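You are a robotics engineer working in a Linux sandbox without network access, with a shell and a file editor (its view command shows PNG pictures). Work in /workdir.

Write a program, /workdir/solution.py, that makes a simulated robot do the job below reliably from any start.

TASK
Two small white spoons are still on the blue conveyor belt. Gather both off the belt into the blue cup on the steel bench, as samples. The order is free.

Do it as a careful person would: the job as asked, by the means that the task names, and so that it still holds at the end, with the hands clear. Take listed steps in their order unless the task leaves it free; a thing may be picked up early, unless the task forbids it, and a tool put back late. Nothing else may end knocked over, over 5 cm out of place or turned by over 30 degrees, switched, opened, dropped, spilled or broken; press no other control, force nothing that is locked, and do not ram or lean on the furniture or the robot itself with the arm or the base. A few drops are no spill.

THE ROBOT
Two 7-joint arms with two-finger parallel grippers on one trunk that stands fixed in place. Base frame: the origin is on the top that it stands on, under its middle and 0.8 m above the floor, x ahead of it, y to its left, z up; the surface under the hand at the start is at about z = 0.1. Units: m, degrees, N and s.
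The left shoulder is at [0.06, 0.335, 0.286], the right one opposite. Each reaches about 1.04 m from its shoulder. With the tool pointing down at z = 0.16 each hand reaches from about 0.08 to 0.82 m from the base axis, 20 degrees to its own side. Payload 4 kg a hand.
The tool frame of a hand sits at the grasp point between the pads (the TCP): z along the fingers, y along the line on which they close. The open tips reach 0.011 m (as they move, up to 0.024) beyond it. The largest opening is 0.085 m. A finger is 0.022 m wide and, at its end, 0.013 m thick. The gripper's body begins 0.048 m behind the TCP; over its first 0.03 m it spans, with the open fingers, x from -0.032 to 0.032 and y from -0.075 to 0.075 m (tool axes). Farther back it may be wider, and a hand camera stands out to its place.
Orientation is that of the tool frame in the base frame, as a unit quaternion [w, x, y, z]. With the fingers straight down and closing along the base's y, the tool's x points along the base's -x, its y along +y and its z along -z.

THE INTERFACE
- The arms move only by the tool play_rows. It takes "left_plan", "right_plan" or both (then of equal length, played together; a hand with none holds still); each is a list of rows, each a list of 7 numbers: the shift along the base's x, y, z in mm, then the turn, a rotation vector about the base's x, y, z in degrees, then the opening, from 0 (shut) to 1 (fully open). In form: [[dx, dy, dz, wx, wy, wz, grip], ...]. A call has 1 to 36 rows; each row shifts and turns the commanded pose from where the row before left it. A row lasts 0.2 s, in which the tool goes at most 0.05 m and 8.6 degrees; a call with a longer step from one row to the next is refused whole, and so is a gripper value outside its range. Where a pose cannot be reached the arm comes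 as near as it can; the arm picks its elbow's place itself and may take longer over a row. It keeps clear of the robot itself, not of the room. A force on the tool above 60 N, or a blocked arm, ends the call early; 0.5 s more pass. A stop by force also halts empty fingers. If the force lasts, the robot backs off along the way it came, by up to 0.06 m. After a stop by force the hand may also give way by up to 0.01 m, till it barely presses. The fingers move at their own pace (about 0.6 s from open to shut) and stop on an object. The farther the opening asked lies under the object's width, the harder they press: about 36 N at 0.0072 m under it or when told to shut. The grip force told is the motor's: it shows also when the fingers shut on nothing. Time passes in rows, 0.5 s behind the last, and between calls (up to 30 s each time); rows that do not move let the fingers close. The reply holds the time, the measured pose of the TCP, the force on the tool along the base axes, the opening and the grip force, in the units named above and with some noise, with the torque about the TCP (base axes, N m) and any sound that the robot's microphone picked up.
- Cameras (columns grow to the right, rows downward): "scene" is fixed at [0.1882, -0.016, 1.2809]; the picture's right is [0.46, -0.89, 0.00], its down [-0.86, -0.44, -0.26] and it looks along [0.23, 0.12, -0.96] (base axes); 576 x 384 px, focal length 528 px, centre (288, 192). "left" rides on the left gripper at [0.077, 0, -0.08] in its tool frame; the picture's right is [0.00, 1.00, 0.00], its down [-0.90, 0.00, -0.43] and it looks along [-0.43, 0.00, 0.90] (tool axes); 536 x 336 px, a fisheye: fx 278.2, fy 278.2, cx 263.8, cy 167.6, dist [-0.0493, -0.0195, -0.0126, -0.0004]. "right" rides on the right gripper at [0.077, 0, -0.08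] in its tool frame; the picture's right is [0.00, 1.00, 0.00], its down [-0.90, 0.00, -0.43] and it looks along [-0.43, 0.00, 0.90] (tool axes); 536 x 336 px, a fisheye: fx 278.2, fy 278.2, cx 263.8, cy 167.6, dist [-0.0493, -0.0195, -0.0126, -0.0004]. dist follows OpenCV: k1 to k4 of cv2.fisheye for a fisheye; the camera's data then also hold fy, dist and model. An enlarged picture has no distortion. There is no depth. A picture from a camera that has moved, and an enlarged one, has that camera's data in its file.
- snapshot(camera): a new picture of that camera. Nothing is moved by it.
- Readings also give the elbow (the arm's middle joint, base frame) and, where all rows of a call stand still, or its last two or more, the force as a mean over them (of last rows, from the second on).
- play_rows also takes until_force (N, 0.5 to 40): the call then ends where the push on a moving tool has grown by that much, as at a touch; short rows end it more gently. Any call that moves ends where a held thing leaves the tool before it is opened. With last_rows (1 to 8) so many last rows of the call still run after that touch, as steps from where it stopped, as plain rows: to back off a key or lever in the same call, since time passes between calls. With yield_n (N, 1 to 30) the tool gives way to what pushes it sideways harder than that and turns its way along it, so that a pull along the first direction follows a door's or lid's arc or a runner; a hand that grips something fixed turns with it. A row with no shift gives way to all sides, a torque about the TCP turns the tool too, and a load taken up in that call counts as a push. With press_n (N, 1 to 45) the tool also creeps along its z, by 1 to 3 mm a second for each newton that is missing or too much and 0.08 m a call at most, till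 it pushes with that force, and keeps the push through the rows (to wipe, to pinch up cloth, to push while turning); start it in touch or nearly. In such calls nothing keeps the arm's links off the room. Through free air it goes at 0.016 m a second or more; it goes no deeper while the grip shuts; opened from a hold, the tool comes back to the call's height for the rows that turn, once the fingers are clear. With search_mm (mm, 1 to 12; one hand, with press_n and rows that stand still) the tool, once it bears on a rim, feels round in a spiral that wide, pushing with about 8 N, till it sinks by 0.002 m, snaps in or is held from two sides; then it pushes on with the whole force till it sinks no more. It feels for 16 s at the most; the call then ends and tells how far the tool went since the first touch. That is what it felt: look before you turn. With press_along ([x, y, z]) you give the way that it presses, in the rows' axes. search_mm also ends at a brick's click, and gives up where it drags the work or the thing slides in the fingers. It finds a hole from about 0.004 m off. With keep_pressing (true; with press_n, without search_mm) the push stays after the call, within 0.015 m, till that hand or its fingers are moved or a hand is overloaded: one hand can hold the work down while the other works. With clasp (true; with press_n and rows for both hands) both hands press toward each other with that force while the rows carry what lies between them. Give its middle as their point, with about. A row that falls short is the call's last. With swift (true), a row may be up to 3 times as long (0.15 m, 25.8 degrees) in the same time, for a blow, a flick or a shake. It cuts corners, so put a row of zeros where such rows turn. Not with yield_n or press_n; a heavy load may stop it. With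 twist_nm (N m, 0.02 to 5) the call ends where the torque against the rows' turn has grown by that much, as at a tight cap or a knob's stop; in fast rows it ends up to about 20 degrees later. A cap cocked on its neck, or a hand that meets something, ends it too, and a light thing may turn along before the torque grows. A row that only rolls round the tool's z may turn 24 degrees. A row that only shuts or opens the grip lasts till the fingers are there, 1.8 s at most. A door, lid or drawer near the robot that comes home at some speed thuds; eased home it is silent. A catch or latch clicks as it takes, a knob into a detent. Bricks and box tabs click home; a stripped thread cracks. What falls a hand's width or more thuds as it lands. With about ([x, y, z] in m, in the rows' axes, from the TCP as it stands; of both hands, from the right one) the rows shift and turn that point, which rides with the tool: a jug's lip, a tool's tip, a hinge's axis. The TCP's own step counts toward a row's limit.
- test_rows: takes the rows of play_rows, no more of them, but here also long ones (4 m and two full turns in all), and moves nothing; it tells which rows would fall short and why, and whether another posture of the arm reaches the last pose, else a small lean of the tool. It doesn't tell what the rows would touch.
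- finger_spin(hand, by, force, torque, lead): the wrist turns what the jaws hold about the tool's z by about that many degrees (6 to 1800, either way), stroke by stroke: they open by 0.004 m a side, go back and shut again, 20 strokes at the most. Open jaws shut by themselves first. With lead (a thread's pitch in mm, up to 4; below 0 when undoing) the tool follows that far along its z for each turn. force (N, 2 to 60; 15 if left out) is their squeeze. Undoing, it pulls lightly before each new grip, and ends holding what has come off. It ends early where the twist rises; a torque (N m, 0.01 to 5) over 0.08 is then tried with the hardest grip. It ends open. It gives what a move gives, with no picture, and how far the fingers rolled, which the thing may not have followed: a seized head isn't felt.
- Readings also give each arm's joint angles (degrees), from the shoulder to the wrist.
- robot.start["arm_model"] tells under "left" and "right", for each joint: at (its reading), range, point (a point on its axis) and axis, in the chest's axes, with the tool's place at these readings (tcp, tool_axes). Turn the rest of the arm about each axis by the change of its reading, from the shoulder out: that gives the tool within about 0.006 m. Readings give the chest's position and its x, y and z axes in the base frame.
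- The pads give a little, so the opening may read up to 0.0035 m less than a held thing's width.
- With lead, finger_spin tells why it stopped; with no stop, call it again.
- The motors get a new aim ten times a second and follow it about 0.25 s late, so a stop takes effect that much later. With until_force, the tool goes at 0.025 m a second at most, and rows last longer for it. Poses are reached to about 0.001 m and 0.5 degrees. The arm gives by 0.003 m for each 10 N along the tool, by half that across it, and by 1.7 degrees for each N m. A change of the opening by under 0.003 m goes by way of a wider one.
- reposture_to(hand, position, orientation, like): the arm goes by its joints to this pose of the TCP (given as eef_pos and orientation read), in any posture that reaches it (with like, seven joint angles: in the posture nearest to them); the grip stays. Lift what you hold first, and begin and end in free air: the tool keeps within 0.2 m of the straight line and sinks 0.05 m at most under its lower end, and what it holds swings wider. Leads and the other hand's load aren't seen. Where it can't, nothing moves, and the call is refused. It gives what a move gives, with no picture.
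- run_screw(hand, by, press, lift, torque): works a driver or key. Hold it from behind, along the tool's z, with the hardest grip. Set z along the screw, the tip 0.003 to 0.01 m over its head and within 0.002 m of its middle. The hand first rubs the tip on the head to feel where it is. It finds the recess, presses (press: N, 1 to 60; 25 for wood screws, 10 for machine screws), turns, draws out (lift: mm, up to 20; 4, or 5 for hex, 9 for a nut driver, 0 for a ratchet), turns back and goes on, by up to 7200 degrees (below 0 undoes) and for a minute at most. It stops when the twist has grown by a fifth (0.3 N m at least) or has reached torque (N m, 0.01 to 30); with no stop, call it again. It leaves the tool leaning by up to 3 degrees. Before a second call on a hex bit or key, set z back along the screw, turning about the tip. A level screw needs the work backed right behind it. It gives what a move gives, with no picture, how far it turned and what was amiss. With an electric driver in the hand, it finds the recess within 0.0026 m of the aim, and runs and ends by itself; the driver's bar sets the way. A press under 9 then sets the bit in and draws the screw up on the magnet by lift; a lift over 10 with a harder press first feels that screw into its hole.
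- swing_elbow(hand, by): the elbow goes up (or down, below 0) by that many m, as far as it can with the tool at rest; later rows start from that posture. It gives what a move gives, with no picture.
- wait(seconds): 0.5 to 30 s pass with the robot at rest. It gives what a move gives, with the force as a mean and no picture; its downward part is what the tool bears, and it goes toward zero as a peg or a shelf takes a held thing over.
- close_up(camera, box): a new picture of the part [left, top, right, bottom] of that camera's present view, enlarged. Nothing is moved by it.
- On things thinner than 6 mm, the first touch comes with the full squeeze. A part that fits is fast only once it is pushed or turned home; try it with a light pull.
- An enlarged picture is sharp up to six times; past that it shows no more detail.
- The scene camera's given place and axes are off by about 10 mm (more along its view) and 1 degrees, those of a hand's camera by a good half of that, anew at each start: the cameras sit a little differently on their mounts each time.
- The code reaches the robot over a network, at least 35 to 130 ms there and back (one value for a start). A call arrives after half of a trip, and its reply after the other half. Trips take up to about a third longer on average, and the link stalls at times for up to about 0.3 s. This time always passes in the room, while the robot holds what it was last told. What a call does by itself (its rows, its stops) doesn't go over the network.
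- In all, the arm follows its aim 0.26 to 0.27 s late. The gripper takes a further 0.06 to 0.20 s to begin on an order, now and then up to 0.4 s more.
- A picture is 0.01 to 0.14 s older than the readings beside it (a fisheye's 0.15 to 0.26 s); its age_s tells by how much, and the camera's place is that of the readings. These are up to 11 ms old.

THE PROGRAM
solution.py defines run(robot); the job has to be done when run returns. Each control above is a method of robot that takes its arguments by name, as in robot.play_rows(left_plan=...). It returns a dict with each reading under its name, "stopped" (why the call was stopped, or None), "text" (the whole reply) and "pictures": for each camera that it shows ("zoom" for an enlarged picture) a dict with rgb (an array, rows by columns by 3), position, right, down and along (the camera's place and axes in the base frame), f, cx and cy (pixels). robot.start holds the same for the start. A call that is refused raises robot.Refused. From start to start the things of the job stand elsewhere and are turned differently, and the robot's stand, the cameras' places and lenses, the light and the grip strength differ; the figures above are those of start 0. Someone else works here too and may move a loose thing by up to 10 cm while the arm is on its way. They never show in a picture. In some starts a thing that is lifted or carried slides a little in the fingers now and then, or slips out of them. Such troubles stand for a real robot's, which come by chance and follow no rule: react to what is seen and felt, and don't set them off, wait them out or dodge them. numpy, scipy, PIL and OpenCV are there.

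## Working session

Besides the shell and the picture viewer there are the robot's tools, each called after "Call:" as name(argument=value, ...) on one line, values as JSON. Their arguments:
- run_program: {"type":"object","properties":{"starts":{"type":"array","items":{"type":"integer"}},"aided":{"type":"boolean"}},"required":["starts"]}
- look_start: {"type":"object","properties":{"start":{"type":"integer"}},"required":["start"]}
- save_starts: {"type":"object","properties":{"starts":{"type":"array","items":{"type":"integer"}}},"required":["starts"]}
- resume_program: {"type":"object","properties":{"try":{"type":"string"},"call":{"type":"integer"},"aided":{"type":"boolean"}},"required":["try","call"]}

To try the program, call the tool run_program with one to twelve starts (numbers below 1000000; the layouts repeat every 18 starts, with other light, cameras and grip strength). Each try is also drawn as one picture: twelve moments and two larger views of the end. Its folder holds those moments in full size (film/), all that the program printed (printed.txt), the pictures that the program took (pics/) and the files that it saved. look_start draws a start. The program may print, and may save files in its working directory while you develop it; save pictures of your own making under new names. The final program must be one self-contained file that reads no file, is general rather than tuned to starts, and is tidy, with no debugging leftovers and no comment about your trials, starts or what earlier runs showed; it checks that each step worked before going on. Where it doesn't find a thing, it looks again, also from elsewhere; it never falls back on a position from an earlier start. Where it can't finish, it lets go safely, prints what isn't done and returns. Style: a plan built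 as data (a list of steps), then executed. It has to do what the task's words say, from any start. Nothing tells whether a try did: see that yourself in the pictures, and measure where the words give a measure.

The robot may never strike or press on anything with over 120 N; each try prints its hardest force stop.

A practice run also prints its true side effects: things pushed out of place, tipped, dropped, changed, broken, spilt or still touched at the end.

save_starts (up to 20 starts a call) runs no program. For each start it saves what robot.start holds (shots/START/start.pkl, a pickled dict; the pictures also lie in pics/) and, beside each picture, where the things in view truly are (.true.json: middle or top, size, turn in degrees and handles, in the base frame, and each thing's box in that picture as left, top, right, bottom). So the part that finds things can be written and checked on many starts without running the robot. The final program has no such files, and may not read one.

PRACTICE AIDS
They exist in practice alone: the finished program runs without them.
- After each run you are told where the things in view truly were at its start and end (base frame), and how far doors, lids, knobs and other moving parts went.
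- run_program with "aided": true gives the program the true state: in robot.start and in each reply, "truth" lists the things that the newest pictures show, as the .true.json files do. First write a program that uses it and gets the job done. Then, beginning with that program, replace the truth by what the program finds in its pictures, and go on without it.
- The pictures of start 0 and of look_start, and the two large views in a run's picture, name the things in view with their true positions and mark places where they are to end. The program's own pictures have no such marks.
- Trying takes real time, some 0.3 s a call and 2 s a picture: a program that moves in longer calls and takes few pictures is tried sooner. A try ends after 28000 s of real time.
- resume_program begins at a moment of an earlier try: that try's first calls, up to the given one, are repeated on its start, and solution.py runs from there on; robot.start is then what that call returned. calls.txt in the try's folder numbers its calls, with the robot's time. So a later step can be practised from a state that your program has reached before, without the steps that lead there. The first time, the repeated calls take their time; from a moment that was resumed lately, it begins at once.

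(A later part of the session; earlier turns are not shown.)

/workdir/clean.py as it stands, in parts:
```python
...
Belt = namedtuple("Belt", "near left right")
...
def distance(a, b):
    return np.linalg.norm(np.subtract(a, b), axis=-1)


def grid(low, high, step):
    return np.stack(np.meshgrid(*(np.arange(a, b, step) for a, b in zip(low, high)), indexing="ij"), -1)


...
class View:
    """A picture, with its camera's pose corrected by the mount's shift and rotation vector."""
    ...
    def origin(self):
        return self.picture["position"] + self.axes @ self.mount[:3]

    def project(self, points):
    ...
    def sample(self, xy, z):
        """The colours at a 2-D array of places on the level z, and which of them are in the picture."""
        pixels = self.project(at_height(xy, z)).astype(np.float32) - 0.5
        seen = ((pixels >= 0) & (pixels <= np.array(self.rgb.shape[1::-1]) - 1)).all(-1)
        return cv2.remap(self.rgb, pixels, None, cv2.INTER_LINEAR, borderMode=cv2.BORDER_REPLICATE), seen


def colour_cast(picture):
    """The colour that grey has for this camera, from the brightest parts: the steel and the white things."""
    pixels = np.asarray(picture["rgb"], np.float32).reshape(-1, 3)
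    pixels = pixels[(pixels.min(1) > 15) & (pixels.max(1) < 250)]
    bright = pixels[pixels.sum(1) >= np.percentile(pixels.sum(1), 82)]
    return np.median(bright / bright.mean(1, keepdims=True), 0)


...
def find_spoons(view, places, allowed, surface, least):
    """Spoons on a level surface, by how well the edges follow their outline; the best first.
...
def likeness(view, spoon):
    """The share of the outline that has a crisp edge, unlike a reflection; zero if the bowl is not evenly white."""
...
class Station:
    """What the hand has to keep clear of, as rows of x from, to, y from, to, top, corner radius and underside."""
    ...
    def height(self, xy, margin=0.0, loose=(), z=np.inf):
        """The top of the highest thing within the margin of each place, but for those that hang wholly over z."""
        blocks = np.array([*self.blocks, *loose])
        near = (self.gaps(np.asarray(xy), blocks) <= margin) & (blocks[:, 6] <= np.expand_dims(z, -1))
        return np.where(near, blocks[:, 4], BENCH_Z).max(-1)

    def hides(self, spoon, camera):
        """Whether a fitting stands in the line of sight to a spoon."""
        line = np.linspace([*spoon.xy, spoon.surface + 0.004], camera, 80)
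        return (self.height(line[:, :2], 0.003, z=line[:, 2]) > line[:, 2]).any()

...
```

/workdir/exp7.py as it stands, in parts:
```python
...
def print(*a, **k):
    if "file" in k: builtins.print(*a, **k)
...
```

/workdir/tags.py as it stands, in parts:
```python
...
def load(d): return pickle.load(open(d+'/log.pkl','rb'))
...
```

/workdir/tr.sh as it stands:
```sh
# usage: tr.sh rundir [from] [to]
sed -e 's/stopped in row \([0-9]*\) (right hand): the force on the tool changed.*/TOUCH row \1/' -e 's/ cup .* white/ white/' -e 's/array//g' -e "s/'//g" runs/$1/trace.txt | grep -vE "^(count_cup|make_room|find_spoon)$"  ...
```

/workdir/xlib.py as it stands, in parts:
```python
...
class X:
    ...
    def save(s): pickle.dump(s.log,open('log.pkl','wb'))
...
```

View /workdir/m.png

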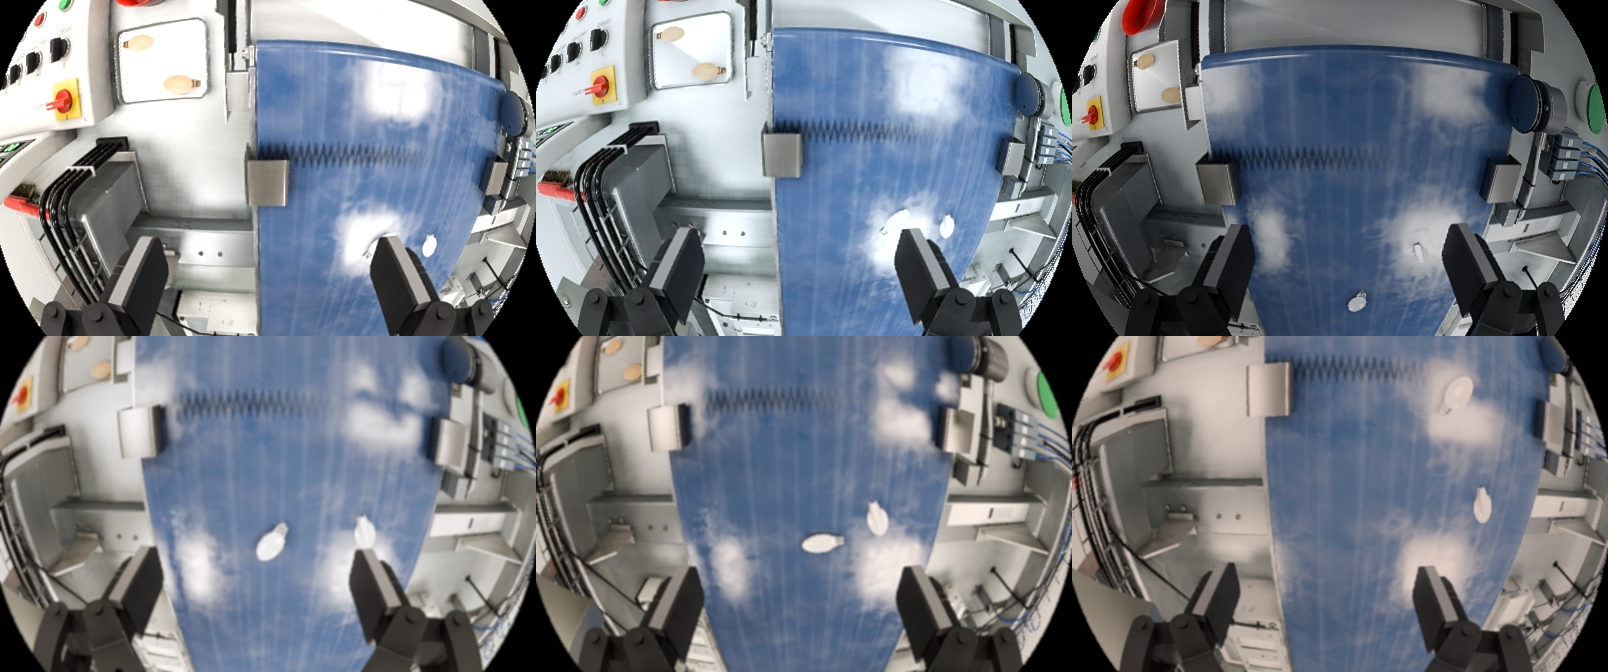

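Call:
run_program(starts=[151,260,286,275,217,296])

```text
start 151: the program ran to its end; ended at 141 s after 98 calls; force stops 0; side effects: none; picture: runs/039_start151/film.png
truly, at the start (base frame, m): plastic spoon middle [0.587, -0.388, 0.103], turned 22.0 degrees; sample cup middle [0.202, -0.032, 0.028], turned -161.0 degrees; plastic spoon middle [0.567, -0.537, 0.103], turned -73.0 degrees; pressure knob middle [0.55, 0.134, 0.232], turned to 180.0 degrees (shut 0.0, open 180.0); air shut-off valve middle [0.55, 0.2, 0.231], turned to 90.0 degrees (shut 0.0, open 90.0); measuring wheel middle [0.365, -0.306, 0.132], turned to -0.0 degrees (shut 0.0, open 360.0); encoder arm middle [0.381, -0.269, 0.129], turned to -0.0 degrees (shut 0.0, open 100.0); tub lid middle [0.35, 0.005, 0.056], turned -90.0 degrees; air hose middle [0.821, -0.025, 0.151]; valve cable middle [0.783, -0.02, 0.088]; condensate cup middle [0.55, 0.139, 0.035], turned -90.0 degrees; catch tray middle [0.304, -0.471, 0.025], turned -90.0 degrees; batch tub middle [0.35, 0.005, 0.029], turned -90.0 degrees; sensor cable middle [0.861, -0.086, 0.125]; front pusher middle [0.85, -0.132, 0.072], slid to 0.0 (shut 0.0, open 0.06); air hose middle [0.921, -0.024, 0.142]
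truly, at the end (base frame, m): plastic spoon middle [0.209, -0.031, 0.007], turned -5.0 degrees; sample cup middle [0.202, -0.032, 0.028], turned -161.0 degrees; plastic spoon middle [0.197, -0.026, 0.014], turned -24.0 degrees; measuring wheel middle [0.365, -0.306, 0.132], turned to -0.0 degrees (shut 0.0, open 360.0); encoder arm middle [0.381, -0.269, 0.129], turned to -0.0 degrees (shut 0.0, open 100.0); catch tray middle [0.304, -0.471, 0.025], turned -90.0 degrees; sensor cable middle [0.692, -0.803, 0.14]; spray bottle trigger middle [0.568, 0.384, 0.225], turned to -0.0 degrees (shut 0.0, open 20.0); scorched spoon middle [0.379, -0.745, 0.007], turned -93.0 degrees
truly, parts that move: pressure knob turns from 0 (shut) to 180 (open) degrees: 180 at the start, 180 to 180 on the way, 180 at the end; air shut-off valve turns from 0 (shut) to 90 (open) degrees: 90 at the start, 90 to 90 on the way, 90 at the end; measuring wheel turns from 0 (shut) to 360 (open) degrees: -0 at the start, -0 to -0 on the way, -0 at the end; encoder arm turns from 0 (shut) to 100 (open) degrees: -0 at the start, -0 to -0 on the way, -0 at the end; front pusher slides from 0 (shut) to 60 (open) mm: 0 at the start, 0 to 0 on the way, 0 at the end; spray bottle trigger turns from 0 (shut) to 20 (open) degrees: -0 at the start, -0 to -0 on the way, -0 at the end; main switch turns from 0 (shut) to 90 (open) degrees: 90 at the start, 90 to 90 on the way, 90 at the end; tare key slides from 0 (shut) to 2 (open) mm: -0 at the start, -0 to -0 on the way, -0 at the end
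put spoon 1 in the cup: the spoon is no longer where it was
Both spoons are in the cup and the belt is clear.

start 260: the program ran to its end; ended at 135 s after 84 calls; force stops 0; side effects: none; picture: runs/039_start260/film.png
truly, at the start (base frame, m): plastic spoon middle [0.587, -0.388, 0.103], turned 22.0 degrees; sample cup middle [0.159, -0.013, 0.028], turned 175.0 degrees; plastic spoon middle [0.571, -0.483, 0.103], turned 139.0 degrees; pressure knob middle [0.55, 0.134, 0.232], turned to 180.0 degrees (shut 0.0, open 180.0); air shut-off valve middle [0.55, 0.2, 0.231], turned to 90.0 degrees (shut 0.0, open 90.0); encoder arm middle [0.381, -0.269, 0.129], turned to -0.0 degrees (shut 0.0, open 100.0); scorched spoon middle [0.379, -0.745, 0.007], turned -93.0 degrees; tub lid middle [0.35, 0.005, 0.056], turned -90.0 degrees; air hose middle [0.821, -0.025, 0.151]; valve cable middle [0.783, -0.02, 0.088]; inspection dish middle [0.345, -0.775, 0.008], turned -90.0 degrees; measuring wheel middle [0.365, -0.306, 0.132], turned to -0.0 degrees (shut 0.0, open 360.0); catch tray middle [0.304, -0.471, 0.025], turned -90.0 degrees; condensate cup middle [0.55, 0.139, 0.035], turned -90.0 degrees; batch tub middle [0.35, 0.005, 0.029], turned -90.0 degrees; main switch middle [0.371, -0.905, 0.082], turned to 90.0 degrees (shut 0.0, open 90.0)
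truly, at the end (base frame, m): plastic spoon middle [0.157, -0.008, 0.012], turned -6.0 degrees; sample cup middle [0.159, -0.013, 0.028], turned 175.0 degrees; plastic spoon middle [0.171, -0.009, 0.008], turned 85.0 degrees; measuring wheel middle [0.365, -0.306, 0.132], turned to -0.0 degrees (shut 0.0, open 360.0); encoder arm middle [0.381, -0.269, 0.129], turned to -0.0 degrees (shut 0.0, open 100.0); catch tray middle [0.304, -0.471, 0.025], turned -90.0 degrees; sensor cable middle [0.692, -0.803, 0.14]
truly, parts that move: pressure knob turns from 0 (shut) to 180 (open) degrees: 180 at the start, 180 to 180 on the way, 180 at the end; air shut-off valve turns from 0 (shut) to 90 (open) degrees: 90 at the start, 90 to 90 on the way, 90 at the end; encoder arm turns from 0 (shut) to 100 (open) degrees: -0 at the start, -0 to -0 on the way, -0 at the end; measuring wheel turns from 0 (shut) to 360 (open) degrees: -0 at the start, -0 to -0 on the way, -0 at the end; main switch turns from 0 (shut) to 90 (open) degrees: 90 at the start, 90 to 90 on the way, 90 at the end; speed dial turns from 0 (shut) to 120 (open) degrees: 0 at the start, 0 to 0 on the way, 0 at the end; start button slides from 0 (shut) to 4 (open) mm: -0 at the start, -0 to -0 on the way, -0 at the end; direction switch turns from 0 (shut) to 60 (open) degrees: 0 at the start, 0 to 0 on the way, 0 at the end
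Both spoons are in the cup and the belt is clear.

start 286: the program ran to its end; ended at 117 s after 84 calls; force stops 0; side effects: none; picture: runs/039_start286/film.png
truly, at the start (base frame, m): plastic spoon middle [0.538, 0.012, 0.103], turned 22.0 degrees; sample cup middle [0.188, 0.242, 0.028], turned -67.0 degrees; plastic spoon middle [0.548, -0.098, 0.103], turned -29.0 degrees; encoder arm middle [0.331, 0.131, 0.129], turned to -0.0 degrees (shut 0.0, open 100.0); measuring wheel middle [0.315, 0.094, 0.132], turned to -0.0 degrees (shut 0.0, open 360.0); catch tray middle [0.254, -0.071, 0.025], turned -90.0 degrees; pressure knob middle [0.5, 0.534, 0.232], turned to 180.0 degrees (shut 0.0, open 180.0); tub lid middle [0.3, 0.405, 0.056], turned -90.0 degrees; scorched spoon middle [0.329, -0.345, 0.007], turned -93.0 degrees; sensor cable middle [0.642, -0.403, 0.14]; batch tub middle [0.3, 0.405, 0.029], turned -90.0 degrees; air shut-off valve middle [0.5, 0.6, 0.231], turned to 90.0 degrees (shut 0.0, open 90.0); inspection dish middle [0.295, -0.375, 0.008], turned -90.0 degrees; scorched spoon middle [0.264, -0.406, 0.007], turned 86.0 degrees; air hose middle [0.771, 0.375, 0.151]
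truly, at the end (base frame, m): plastic spoon middle [0.18, 0.241, 0.011], turned 60.0 degrees; sample cup middle [0.188, 0.242, 0.028], turned -67.0 degrees; plastic spoon middle [0.195, 0.25, 0.008], turned -50.0 degrees; air shut-off valve middle [0.5, 0.6, 0.231], turned to 90.0 degrees (shut 0.0, open 90.0); pressure knob middle [0.5, 0.534, 0.232], turned to 180.0 degrees (shut 0.0, open 180.0); measuring wheel middle [0.315, 0.094, 0.132], turned to -0.0 degrees (shut 0.0, open 360.0); encoder arm middle [0.331, 0.131, 0.129], turned to -0.0 degrees (shut 0.0, open 100.0); spray bottle trigger middle [0.518, 0.784, 0.225], turned to -0.0 degrees (shut 0.0, open 20.0); sensor cable middle [0.642, -0.403, 0.14]; catch tray middle [0.254, -0.071, 0.025], turned -90.0 degrees; bench scale middle [0.23, 0.55, 0.021], turned -90.0 degrees; pre-inked stamp middle [0.29, 0.75, 0.038], turned -90.0 degrees; marker pen middle [0.34, 0.67, 0.009], turned -10.0 degrees; spray bottle middle [0.53, 0.75, 0.135], turned -70.0 degrees; tub lid middle [0.3, 0.405, 0.056], turned -90.0 degrees; tare key middle [0.162, 0.507, 0.036], slid to -0.0 (shut 0.0, open 0.002)
truly, parts that move: encoder arm turns from 0 (shut) to 100 (open) degrees: -0 at the start, -0 to -0 on the way, -0 at the end; measuring wheel turns from 0 (shut) to 360 (open) degrees: -0 at the start, -0 to -0 on the way, -0 at the end; pressure knob turns from 0 (shut) to 180 (open) degrees: 180 at the start, 180 to 180 on the way, 180 at the end; air shut-off valve turns from 0 (shut) to 90 (open) degrees: 90 at the start, 90 to 90 on the way, 90 at the end; spray bottle trigger turns from 0 (shut) to 20 (open) degrees: -0 at the start, -0 to -0 on the way, -0 at the end; front pusher slides from 0 (shut)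 to 60 (open) mm: 0 at the start, 0 to 0 on the way, 0 at the end; tare key slides from 0 (shut) to 2 (open) mm: -0 at the start, -0 to -0 on the way, -0 at the end
Both spoons are in the cup and the belt is clear.

start 275: the program ran to its end; ended at 171 s after 121 calls; force stops 0; side effects: none; picture: runs/039_start275/film.png
truly, at the start (base frame, m): plastic spoon middle [0.587, -0.388, 0.103], turned 22.0 degrees; sample cup middle [0.109, -0.061, 0.028], turned -7.0 degrees; plastic spoon middle [0.687, -0.468, 0.103], turned -14.0 degrees; pressure knob middle [0.55, 0.134, 0.232], turned to 180.0 degrees (shut 0.0, open 180.0); measuring wheel middle [0.365, -0.306, 0.132], turned to -0.0 degrees (shut 0.0, open 360.0); encoder arm middle [0.381, -0.269, 0.129], turned to -0.0 degrees (shut 0.0, open 100.0); air shut-off valve middle [0.55, 0.2, 0.231], turned to 90.0 degrees (shut 0.0, open 90.0); catch tray middle [0.304, -0.471, 0.025], turned -90.0 degrees; tub lid middle [0.35, 0.005, 0.056], turned -90.0 degrees; scorched spoon middle [0.379, -0.745, 0.007], turned -93.0 degrees; batch tub middle [0.35, 0.005, 0.029], turned -90.0 degrees; condensate cup middle [0.55, 0.139, 0.035], turned -90.0 degrees; inspection dish middle [0.345, -0.775, 0.008], turned -90.0 degrees; air hose middle [0.821, -0.025, 0.151]; scorched spoon middle [0.314, -0.806, 0.007], turned 86.0 degrees; scrap cup middle [0.225, -0.785, 0.028], turned -90.0 degrees
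truly, at the end (base frame, m): plastic spoon middle [0.116, -0.061, 0.007], turned -4.0 degrees; sample cup middle [0.109, -0.061, 0.028], turned -7.0 degrees; plastic spoon middle [0.101, -0.076, 0.007], turned -27.0 degrees; measuring wheel middle [0.365, -0.306, 0.132], turned to -0.0 degrees (shut 0.0, open 360.0); encoder arm middle [0.381, -0.269, 0.129], turned to -0.0 degrees (shut 0.0, open 100.0); catch tray middle [0.304, -0.471, 0.025], turned -90.0 degrees; sensor cable middle [0.692, -0.803, 0.14]; spray bottle trigger middle [0.568, 0.384, 0.225], turned to -0.0 degrees (shut 0.0, open 20.0); scorched spoon middle [0.379, -0.745, 0.007], turned -93.0 degrees
truly, parts that move: pressure knob turns from 0 (shut) to 180 (open) degrees: 180 at the start, 180 to 180 on the way, 180 at the end; measuring wheel turns from 0 (shut) to 360 (open) degrees: -0 at the start, -0 to -0 on the way, -0 at the end; encoder arm turns from 0 (shut) to 100 (open) degrees: -0 at the start, -0 to -0 on the way, -0 at the end; air shut-off valve turns from 0 (shut) to 90 (open) degrees: 90 at the start, 90 to 90 on the way, 90 at the end; spray bottle trigger turns from 0 (shut) to 20 (open) degrees: -0 at the start, -0 to -0 on the way, -0 at the end; main switch turns from 0 (shut) to 90 (open) degrees: 90 at the start, 90 to 90 on the way, 90 at the end; front pusher slides from 0 (shut) to 60 (open) mm: 0 at the start, 0 to 0 on the way, 0 at the end; tare key slides from 0 (shut) to 2 (open) mm: -0 at the start, -0 to -0 on the way, -0 at the end
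put spoon 2 in the cup: the spoon slipped out of the fingers
put spoon 2 in the cup: the spoon slipped out of the fingers
Both spoons are in the cup and the belt is clear.

start 217: the program ran to its end; ended at 592 s after 427 calls; force stops 0; side effects: none; picture: runs/039_start217/film.png
truly, at the start (base frame, m): plastic spoon middle [0.588, -0.038, 0.103], turned 22.0 degrees; sample cup middle [0.139, 0.003, 0.028], turned 12.0 degrees; plastic spoon middle [0.522, -0.039, 0.103], turned -87.0 degrees; encoder arm middle [0.381, 0.081, 0.129], turned to -0.0 degrees (shut 0.0, open 100.0); measuring wheel middle [0.365, 0.044, 0.132], turned to -0.0 degrees (shut 0.0, open 360.0); tub lid middle [0.35, 0.355, 0.056], turned -90.0 degrees; sensor cable middle [0.692, -0.453, 0.14]; batch tub middle [0.35, 0.355, 0.029], turned -90.0 degrees; pressure knob middle [0.55, 0.484, 0.232], turned to 180.0 degrees (shut 0.0, open 180.0); scorched spoon middle [0.379, -0.395, 0.007], turned -93.0 degrees; catch tray middle [0.304, -0.121, 0.025], turned -90.0 degrees; inspection dish middle [0.345, -0.425, 0.008], turned -90.0 degrees; main switch middle [0.371, -0.555, 0.082], turned to 90.0 degrees (shut 0.0, open 90.0); scorched spoon middle [0.314, -0.456, 0.007], turned 86.0 degrees; speed dial middle [0.295, -0.555, 0.083], turned to 0.0 degrees (shut 0.0, open 120.0); air shut-off valve middle [0.55, 0.55, 0.231], turned to 90.0 degrees (shut 0.0, open 90.0)
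truly, at the end (base frame, m): plastic spoon middle [0.144, 0.01, 0.007], turned -25.0 degrees; sample cup middle [0.139, 0.003, 0.028], turned 12.0 degrees; plastic spoon middle [0.194, 0.004, 0.003], turned -62.0 degrees; measuring wheel middle [0.365, 0.044, 0.132], turned to -0.0 degrees (shut 0.0, open 360.0); encoder arm middle [0.381, 0.081, 0.129], turned to -0.0 degrees (shut 0.0, open 100.0); air shut-off valve middle [0.55, 0.55, 0.231], turned to 90.0 degrees (shut 0.0, open 90.0); catch tray middle [0.304, -0.121, 0.025], turned -90.0 degrees; pressure knob middle [0.55, 0.484, 0.232], turned to 180.0 degrees (shut 0.0, open 180.0); pre-inked stamp middle [0.34, 0.7, 0.038], turned -90.0 degrees; bench scale middle [0.28, 0.5, 0.021], turned -90.0 degrees; marker pen middle [0.39, 0.62, 0.009], turned -10.0 degrees; batch card middle [0.23, 0.675, 0.001], turned -86.0 degrees; tare key middle [0.212, 0.457, 0.036], slid to -0.0 (shut 0.0, open 0.002); spray bottle middle [0.58, 0.7, 0.135], turned -70.0 degrees; sponge middle [0.45, 0.7, 0.016]
truly, parts that move: encoder arm turns from 0 (shut) to 100 (open) degrees: -0 at the start, -0 to -0 on the way, -0 at the end; measuring wheel turns from 0 (shut) to 360 (open) degrees: -0 at the start, -0 to -0 on the way, -0 at the end; pressure knob turns from 0 (shut) to 180 (open) degrees: 180 at the start, 180 to 180 on the way, 180 at the end; main switch turns from 0 (shut) to 90 (open) degrees: 90 at the start, 90 to 90 on the way, 90 at the end; speed dial turns from 0 (shut) to 120 (open) degrees: 0 at the start, 0 to 0 on the way, 0 at the end; air shut-off valve turns from 0 (shut) to 90 (open) degrees: 90 at the start, 90 to 90 on the way, 90 at the end; tare key slides from 0 (shut) to 2 (open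) mm: -0 at the start, -0 to -0 on the way, -0 at the end; front pusher slides from 0 (shut) to 60 (open) mm: 0 at the start, 0 to 0 on the way, 0 at the end
put spoon 1 in the cup: the spoon slipped out of the fingers
put spoon 1 in the cup: the spoon slipped out of the fingers
put spoon 2 in the cup: no spoon was found outside the cup
put spoon 2 in the cup: no spoon was found outside the cup
put spoon 2 in the cup: no spoon was found outside the cup
put spoon 2 in the cup: no spoon was found outside the cup
put spoon 2 in the cup: no spoon that the hand can get at was found
Not done: put spoon 2 in the cup; see that no spoon is left on the belt

start 296: the program ran to its end; ended at 132 s after 84 calls; force stops 0; side effects: none; picture: runs/039_start296/film.png
truly, at the start (base frame, m): plastic spoon middle [0.587, -0.388, 0.103], turned 22.0 degrees; sample cup middle [0.159, -0.013, 0.028], turned 175.0 degrees; plastic spoon middle [0.571, -0.483, 0.103], turned 139.0 degrees; pressure knob middle [0.55, 0.134, 0.232], turned to 180.0 degrees (shut 0.0, open 180.0); air shut-off valve middle [0.55, 0.2, 0.231], turned to 90.0 degrees (shut 0.0, open 90.0); scorched spoon middle [0.379, -0.745, 0.007], turned -93.0 degrees; tub lid middle [0.35, 0.005, 0.056], turned -90.0 degrees; catch tray middle [0.304, -0.471, 0.025], turned -90.0 degrees; inspection dish middle [0.345, -0.775, 0.008], turned -90.0 degrees; measuring wheel middle [0.365, -0.306, 0.132], turned to -0.0 degrees (shut 0.0, open 360.0); sensor cable middle [0.692, -0.803, 0.14]; encoder arm middle [0.381, -0.269, 0.129], turned to -0.0 degrees (shut 0.0, open 100.0); main switch middle [0.371, -0.905, 0.082], turned to 90.0 degrees (shut 0.0, open 90.0); batch tub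 middle [0.35, 0.005, 0.029], turned -90.0 degrees; scorched spoon middle [0.314, -0.806, 0.007], turned 86.0 degrees; speed dial middle [0.295, -0.905, 0.083], turned to 0.0 degrees (shut 0.0, open 120.0)
truly, at the end (base frame, m): plastic spoon middle [0.156, -0.011, 0.014], turned 7.0 degrees; sample cup middle [0.159, -0.013, 0.028], turned 175.0 degrees; plastic spoon middle [0.158, -0.007, 0.007], turned 98.0 degrees; measuring wheel middle [0.365, -0.306, 0.132], turned to -0.0 degrees (shut 0.0, open 360.0); encoder arm middle [0.381, -0.269, 0.129], turned to -0.0 degrees (shut 0.0, open 100.0); catch tray middle [0.304, -0.471, 0.025], turned -90.0 degrees; sensor cable middle [0.692, -0.803, 0.14]; spray bottle trigger middle [0.568, 0.384, 0.225], turned to -0.0 degrees (shut 0.0, open 20.0)
truly, parts that move: pressure knob turns from 0 (shut) to 180 (open) degrees: 180 at the start, 180 to 180 on the way, 180 at the end; air shut-off valve turns from 0 (shut) to 90 (open) degrees: 90 at the start, 90 to 90 on the way, 90 at the end; measuring wheel turns from 0 (shut) to 360 (open) degrees: -0 at the start, -0 to -0 on the way, -0 at the end; encoder arm turns from 0 (shut) to 100 (open) degrees: -0 at the start, -0 to -0 on the way, -0 at the end; main switch turns from 0 (shut) to 90 (open) degrees: 90 at the start, 90 to 90 on the way, 90 at the end; speed dial turns from 0 (shut) to 120 (open) degrees: 0 at the start, 0 to 0 on the way, 0 at the end; spray bottle trigger turns from 0 (shut) to 20 (open) degrees: -0 at the start, -0 to -0 on the way, -0 at the end; start button slides from 0 (shut) to 4 (open) mm: -0 at the start, -0 to -0 on the way, -0 at the end
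Both spoons are in the cup and the belt is clear.
```

```bash
cd /workdir && sh tr.sh 039_start217 | grep -v "test:" | sed -e 's/ j7 .* F / F /' | cut -c1-200 | sed -n 14,100p
```

```text
  end survey_belt cpu 13.3 leads [0.521 -0.044 272 z0.1 U 0.93, 0.592 -0.026 21 z0.1 D 0.91] white None in 0 [ 0.336  0.057 -0.295] [-0.0063  0.0092 -0.0078 -0.007  -0.0034 -0.0062]
find_cup
   snap 5 scene 
   32.8 r n17 [0.1446, -0.0565, 0.2079] w 0.0852 F [-0.7, -0.3, 0.2]  
   snap 6 right 
  end find_cup cpu 0.3 leads [0.521 -0.044 272 z0.1 U 0.93, 0.592 -0.026 21 z0.1 D 0.91] white 0.0 in 0
confirm (([ 0.521, -0.044]), 273, 0.1, 0.93)
   36.4 r n13 [0.5198, -0.092, 0.1996] w 0.0852 F [0.8, 0.3, -0.5]  
   snap 7 right 
  end confirm cpu 1.8 leads [0.522 -0.038 273 z0.1 U 0.90, 0.586 -0.037 21 z0.1 D 0.94] white 0.0 in 0
grip_spoon
   39.7 r n4 [0.5231, -0.0428, 0.1521] w 0.0429 F [0.4, -0.8, -0.3]  
   41.5 r n6 [0.5236, -0.043, 0.1387] w 0.0429 F [-0.7, 0.1, 0.2] {until_force: 5} 
   snap 8 right 
   43.8 r n11 [0.522, -0.0432, 0.1221] w 0.0429 F [-0.7, 0.1, 1.3] {until_force: 3} TOUCH row 8
   45.0 r n3 [0.5222, -0.0441, 0.1233] w 0.0429 F [0.2, -0.7, -0.2]  
   46.6 r n3 [0.5221, -0.0438, 0.1237] w 0.0261 F [0.5, -0.3, 2.4]  
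   48.0 r n4 [0.522, -0.0442, 0.1432] w 0.0261 F [0.2, 0.1, 0.2]  
  end grip_spoon cpu 0.3 leads [0.586 -0.037 21 z0.1 D 0.94] white 0.0 in 0
carry_spoon
   52.6 r n20 [0.1391, 0.0081, 0.1008] w 0.0 F [-0.6, 0.2, -0.2]  stopped in row 20 (right hand): the held thing left the tool; the comm
  HITCH the spoon slipped out of the fingers
  end carry_spoon cpu 0.1 leads [0.586 -0.037 21 z0.1 D 0.94] white 0.0 in 0
   54.2 r n4 [0.1388, 0.0087, 0.1232] w 0.0 F [0.3, -0.6, -0.1]  
   55.8 r n5 [0.1401, -0.0575, 0.2098] w 0.0848 F [0.7, -0.1, -1.3]  
   57.0 r n3 [0.1387, -0.0597, 0.2097] w 0.0848 F [0.5, 1.4, -0.2]  
   snap 9 right 
  end count_cup cpu 1.1 leads [0.586 -0.037 21 z0.1 D 0.94] white 0.0 in 0
confirm (([ 0.586, -0.037]), 21, 0.1, 0.94)
   62.0 r n15 [0.6025, -0.0823, 0.1993] w 0.0848 F [-1.1, 1.0, -0.2]  
   snap 10 right 
  end confirm cpu 1.4 leads [0.587 -0.037 21 z0.1 D 0.95] white 0.0 in 0
grip_spoon
   64.8 r n4 [0.5794, -0.0394, 0.1529] w 0.0606 F [0.2, 0.9, 1.0]  
   66.7 r n6 [0.58, -0.04, 0.1345] w 0.0606 F [-0.3, 0.1, 0.8] {until_force: 5} 
   snap 11 right 
   69.1 r n11 [0.5818, -0.0391, 0.1186] w 0.0606 F [-1.0, 0.1, 0.1] {until_force: 3} TOUCH row 8
   70.3 r n3 [0.5797, -0.0397, 0.1249] w 0.0606 F [-0.4, 0.3, -0.4]  
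   71.9 r n3 [0.5801, -0.0393, 0.1254] w 0.038 F [0.1, -0.6, 2.7]  
   73.3 r n4 [0.579, -0.0396, 0.1444] w 0.038 F [0.7, 0.3, 0.3]  
  end grip_spoon cpu 0.2 leads [] white 0.0 in 0
carry_spoon
   78.6 r n21 [0.1315, -0.0012, 0.1] w 0.0 F [0.0, 0.4, -0.4]  stopped in row 21 (right hand): the held thing left the tool; the comm
  HITCH the spoon slipped out of the fingers
  end carry_spoon cpu 0.1 leads [] white 0.0 in 0
   80.2 r n4 [0.1317, -0.0022, 0.1229] w 0.0 F [-0.2, 0.6, 0.4]  
   81.8 r n5 [0.1393, -0.0582, 0.211] w 0.0847 F [0.9, 0.4, -1.1]  
   83.0 r n3 [0.1392, -0.0595, 0.2097] w 0.0852 F [-0.2, -0.8, -0.3]  
   snap 12 right 
  end count_cup cpu 1.5 leads [] white 0.0 in 0
   86.7 r n7 [0.1314, -0.0149, 0.2301] w 0.0848 F [-0.5, 0.4, -0.1]  
   snap 13 right 
confirm (([0.135, 0.067]), -1, 0.0, 0.53)
   90.5 r n7 [0.1396, -0.0608, 0.2114] w 0.0848 F [0.5, -0.2, 0.5]  
   snap 14 right 
   93.1 r n8 [0.136, 0.0436, 0.1006] w 0.0853 F [-0.1, 1.0, 0.4]  
   snap 15 right 
  end confirm cpu 1.7 leads [0.134 0.068 0 z0 D 0.87] white 0.0 in 0
grip_spoon
   96.0 r n3 [0.1285, 0.0677, 0.0999] w 0.0614 F [0.0, 0.4, 1.5]  
   99.8 r n16 [0.1251, 0.0654, 0.0336] w 0.0606 F [-0.4, -0.7, 0.7] {until_force: 5} 
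   snap 16 right 
   102.1 r n11 [0.1256, 0.0674, 0.02] w 0.0611 F [0.3, 0.1, 0.4] {until_force: 3} TOUCH row 7
   103.3 r n3 [0.1283, 0.0673, 0.0255] w 0.0611 F [0.3, 0.3, 0.3]  
   104.9 r n3 [0.1283, 0.0674, 0.0257] w 0.038 F [0.5, 0.7, 0.8]  
   106.5 r n5 [0.1278, 0.0673, 0.0462] w 0.038 F [0.5, 0.4, 0.7]  
  end grip_spoon cpu 0.3 leads [] white 0.0 in 0
carry_spoon
   108.5 r n6 [0.1326, 0.0017, 0.1008] w 0.038 F [0.9, 0.3, -0.3]  
   snap 17 right 
  end carry_spoon cpu 0.1 leads [] white 0.0 in 0
release_spoon
   111.0 r n9 [0.1324, 0.0042, 0.0807] w 0.038 F [0.4, 0.3, 0.6] {until_force: 3} 
   snap 18 right 
   112.7 r n3 [0.1326, 0.004, 0.0808] w 0.0446 F [0.2, -0.5, 0.4]  
   114.1 r n4 [0.1314, 0.0049, 0.1015] w 0.0446 F [0.1, -0.4, -0.2]  
  end release_spoon cpu 0.1 leads [] white 0.0 in 0
   115.8 r n4 [0.1318, 0.0057, 0.1218] w 0.0446 F [0.2, 0.3, 0.5]  
   117.3 r n5 [0.1409, -0.0616, 0.2093] w 0.0848 F [-0.7, 0.1, -0.1]  
   118.5 r n3 [0.1388, -0.0562, 0.2103] w 0.0848 F [0.0, -0.6, -0.8]  
   snap 19 right 
  end count_cup cpu 1.5 leads [] white 0.92 in 1
   122.5 r n8 [0.1258, 0.0807, 0.2311] w 0.0848 F [0.8, 0.6, 0.5]  
   snap 20 right 
   126.7 r n8 [0.185, 0.1635, 0.2273] w 0.0848 F [0.6, 0.3, 0.9]  
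   snap 21 right 
   131.9 r n7 [0.2801, 0.1739, 0.2279] w 0.0848 F [0.4, 0.3, 0.1]  
```

```bash
cd /workdir && cat > t32.py <<'EOF'
import pickle, sys, numpy as np, cv2
from PIL import Image
from clean import *
log = pickle.load(open('runs/039_start217/log.pkl','rb'))
mount = np.array([-0.0063,0.0092,-0.0078,-0.007,-0.0034,-0.0062]); at = np.array([0.194,0.004])
cast = colour_cast(log[0][1]['pictures']['right'])
st = Station(Belt(0.336,0.057,-0.295))
ims=[]
for i,(tag,r,_) in enumerate(log):
    p = r['pictures'].get('right')
    if p is None or i<9: continue
    v = View({**p,'rgb':p['rgb']/cast}, mount)
    u = v.project(np.array([*at,0.004]))
    if not (20<u[0]<516 and 20<u[1]<316) or distance(v.origin[:2],at)>0.25: continue
    places = grid(at-0.05, at+0.05, 0.001)
    f = find_spoons(v, places, distance(places,at)<0.01, 0, 0.1)
    if len(ims)<18:
        print(i, tag, np.round(v.origin,2), [(round(float(s.score),2), round(float(likeness(v,s)),2), round(s.yaw), bool(st.hides(s,v.origin))) for s in f])
        im = cv2.getRectSubPix(p['rgb'], (88,88), (float(u[0]),float(u[1]))); im = cv2.resize(im,None,fx=3,fy=3,interpolation=cv2.INTER_CUBIC); cv2.putText(im,str(i),(4,20),0,0.7,(255,0,0),2); ims.append(im)
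ims += [ims[0]*0]*(18-len(ims))
Image.fromarray(np.vstack([np.hstack(ims[k:k+6]) for k in (0,6,12)])).save('m.png')
print(st.height(at), at-st.corner)
EOF
python t32.py
```

```text
9 count_cup [0.13 0.02 0.3 ] [(0.5, 0.0, 291, False)]
12 count_cup [0.13 0.02 0.3 ] [(0.48, 0.0, 289, False)]
13 find_spoon [0.12 0.06 0.32] [(0.51, 0.0, 294, False)]
14 confirm [0.13 0.02 0.3 ] [(0.46, 0.0, 290, False)]
15 confirm [0.13 0.12 0.19] [(0.36, 0.57, 320, True)]
16 grip_spoon [0.12 0.14 0.12] [(0.34, 0.0, 66, False)]
17 carry_spoon [0.13 0.08 0.19] [(0.32, 0.0, 301, False)]
18 release_spoon [0.13 0.08 0.17] [(0.38, 0.4, 325, True)]
19 count_cup [0.13 0.02 0.3 ] [(0.48, 0.0, 289, False)]
20 find_spoon [0.12 0.16 0.32] [(0.51, 0.77, 298, False)]
21 find_spoon [0.18 0.24 0.32] [(0.68, 0.77, 299, False)]
30 find_spoon [0.28 0.22 0.32] [(0.41, 0.0, 306, True)]
33 find_spoon [0.11 0.05 0.32] [(0.43, 0.0, 291, False)]
35 confirm [0.13 0.01 0.3 ] [(0.47, 0.0, 286, False)]
36 confirm [0.19 0.05 0.26] [(0.46, 0.0, 295, False)]
37 count_cup [0.13 0.02 0.3 ] [(0.48, 0.84, 286, False)]
38 find_spoon [0.1  0.05 0.32] [(0.37, 0.0, 303, False)]
52 find_spoon [ 0.09 -0.06  0.32] [(0.32, 0.0, 285, False)]
0.0 [-0.142 -0.053]
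```

View /workdir/m.png

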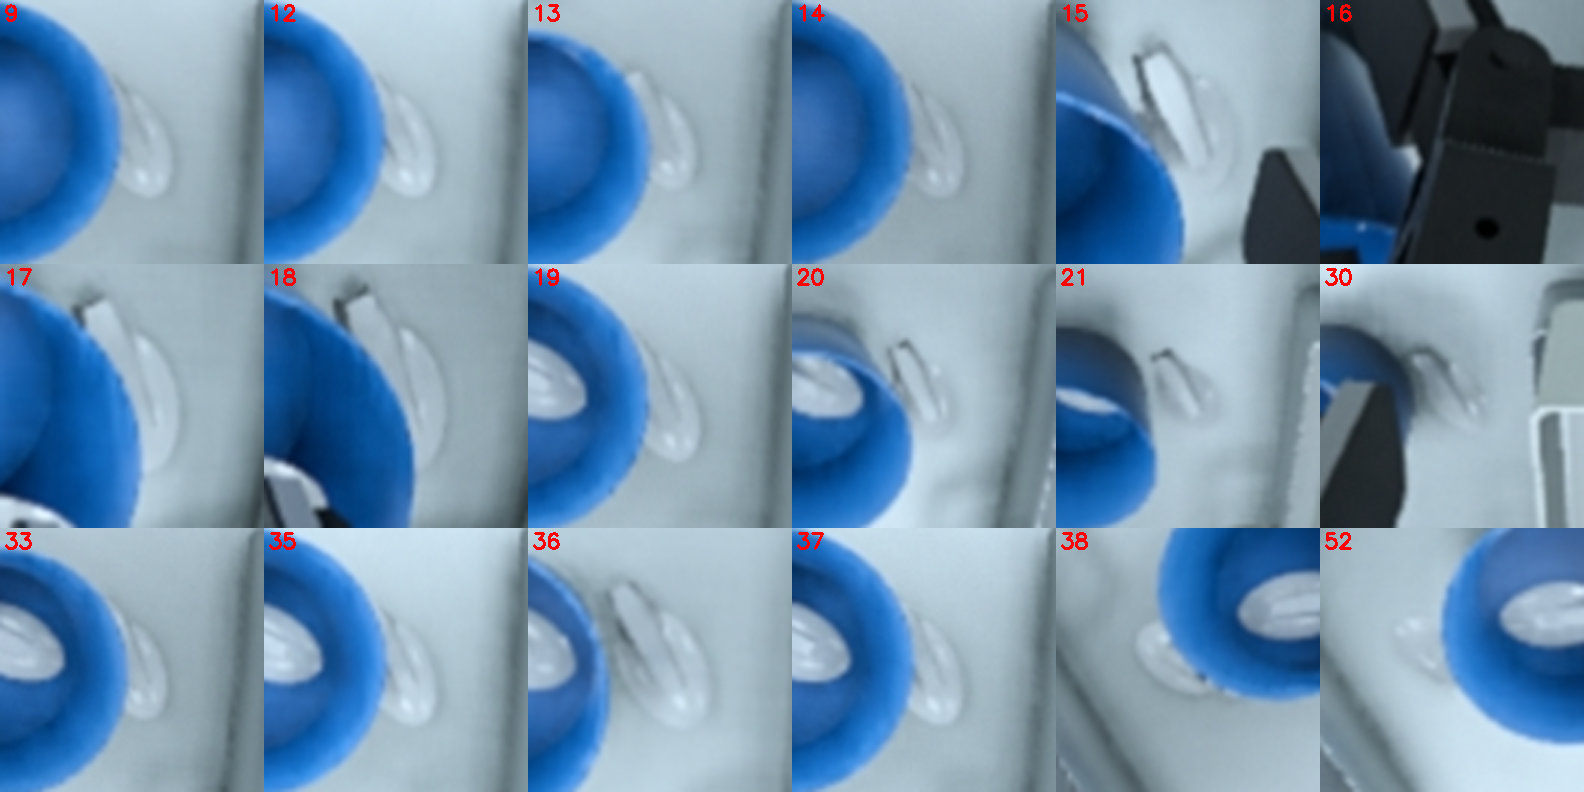

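```bash
cd /workdir && cat exp5.py; python - <<'EOF'
import pickle, sys, numpy as np, cv2
from PIL import Image
from clean import *
log = pickle.load(open('runs/039_start217/log.pkl','rb'))
mount = np.array([-0.0063,0.0092,-0.0078,-0.007,-0.0034,-0.0062]); corner = np.array([0.336,0.057])
c = [(i, r['pictures']['right']) for i,(t,r,_) in enumerate(log) if 'right' in r['pictures']]
ims=[]
for want in [(0.13,0.02),(0.12,-0.1),(0.12,-0.2),(0.18,0.24)]:
    i,p = min(c, key=lambda e: distance(e[1]['position'][:2], want) + (e[1]['position'][2]<0.25))
    v = View(p, mount); g = grid(corner+(-0.2,-0.42), corner+(0.04,0.08), 0.0006)
    rgb,seen = v.sample(g, 0.05); im = np.ascontiguousarray((rgb*seen[...,None]).astype(np.uint8).transpose(1,0,2)[::-1])
    for x in (-0.14,-0.12,-0.1,-0.08): u=int((x+0.2)/0.0006); im[::6,u]=(255,0,0)
    for y in np.arange(-0.4,0.06,0.05): w=im.shape[0]-1-int((y+0.42)/0.0006); im[w,::6]=(255,0,0); cv2.putText(im,"%.2f"%y,(0,w),0,0.4,(255,255,0),1)
    ims.append(im); print(i, p['position'].round(2))
Image.fromarray(np.hstack(ims)).save('m.png')
EOF
```

```text
# ---- practice only: let go at random points of the carry, count recoveries
import builtins
def print(*a, **k):
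    if "file" in k: builtins.print(*a, **k)
DROPS = 5; ROWS = (0.0, 1.0)
_st = dict(n=0, arm=False); _rng = np.random.default_rng(); _ev = open("drops.txt", "w")
_carry, _plan = Job.carry_spoon, make_plan
def make_plan(job): return [s._replace(tries=40) if "put" in s.aim else s for s in _plan(job)]
def carry_spoon(job):
    s = job.robot; rel = job.arm.pose[:2] - job.station.corner
    on_belt = rel[0] > 0 and rel[1] < 0
    if _st.get("open"): print("   recovered at", np.round(rel, 3), "t", s.last["time_s"], file=_ev, flush=True); _st["open"] = False
    if _st["n"] >= DROPS: return _carry(job)
    if not on_belt:
        spot = job.station.corner + (_rng.uniform(0.15, 0.25), -0.2)
        if any(distance(l.xy, spot) < 0.09 and l.score > 0.54 for l in job.leads): spot = job.station.corner + (0.13, -0.13)
        job.travel(job.way_to(pose(spot, 0.135, _rng.uniform(-180, 0))) or job.way_to(pose(spot, 0.135, -90)) or job.way_to(pose(spot, 0.135, job.arm.pose[3])), 0); job.move([job.arm.pose], opening=job.arm.width + 0.01)
        job.move([raised(job.arm.pose, 0.03)]); job.trail = [spot]; job.misses = []; job.leads = []; job.searches = 0
        raise Hitch("put back")
    _st["arm"] = True; _st["n"] += 1
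    return _carry(job)
Job.carry_spoon = carry_spoon
def MEDDLE(s, k):
    if not (_st["arm"] and s.tag == "carry_spoon"): return k
    _st["arm"] = False; rows = [list(r) for r in k["right_plan"]]; job = s.job
    P = job.arm.pose[:3] + np.cumsum(np.array(rows)[:, :3], 0) / 1000; rel = P[:, :2] - job.station.corner
    ok = np.flatnonzero((rel[:, 1] > 0.0) & (np.arange(len(rows)) < len(rows) - 3)); lo, hi = ROWS
    i = int(ok[int(_rng.uniform(lo, hi) * len(ok))]); rows = rows[:i + 3]
    for r in rows[max(0, i - 1):]: r[6] = (job.arm.width + 0.012) / 0.085
    print("drop", _st["n"], "row", i, "at", np.round(rel[max(0,i-2)], 3), "z %.3f" % P[max(0,i-2), 2], "w", job.arm.width, "t", s.last["time_s"], file=_ev, flush=True)
    s.r.play_rows(right_plan=rows); _st["open"] = True; _st["see"] = job.station.corner
    return dict(right_plan=[[0] * 7] * 2)
_snap = _Spy.snapshot
def snapshot(s, **k):
    r = _snap(s, **k)
    if _st.get("open"):
        now = [(np.round(np.array(t["centre"]) - [*_st["see"], 0], 3).tolist(), t["yaw"], t["tilt"]) for t in r.get("truth", []) if t["name"] == "plastic spoon"]
        if now != _st.get("was"): print("      ", s.tag, now, file=_ev, flush=True)
        _st["was"] = now
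    return r
_Spy.snapshot = snapshot
37 [0.14 0.02 0.29]
34 [ 0.12 -0.13  0.29]
73 [ 0.07 -0.17  0.31]
21 [0.18 0.24 0.3 ]
```

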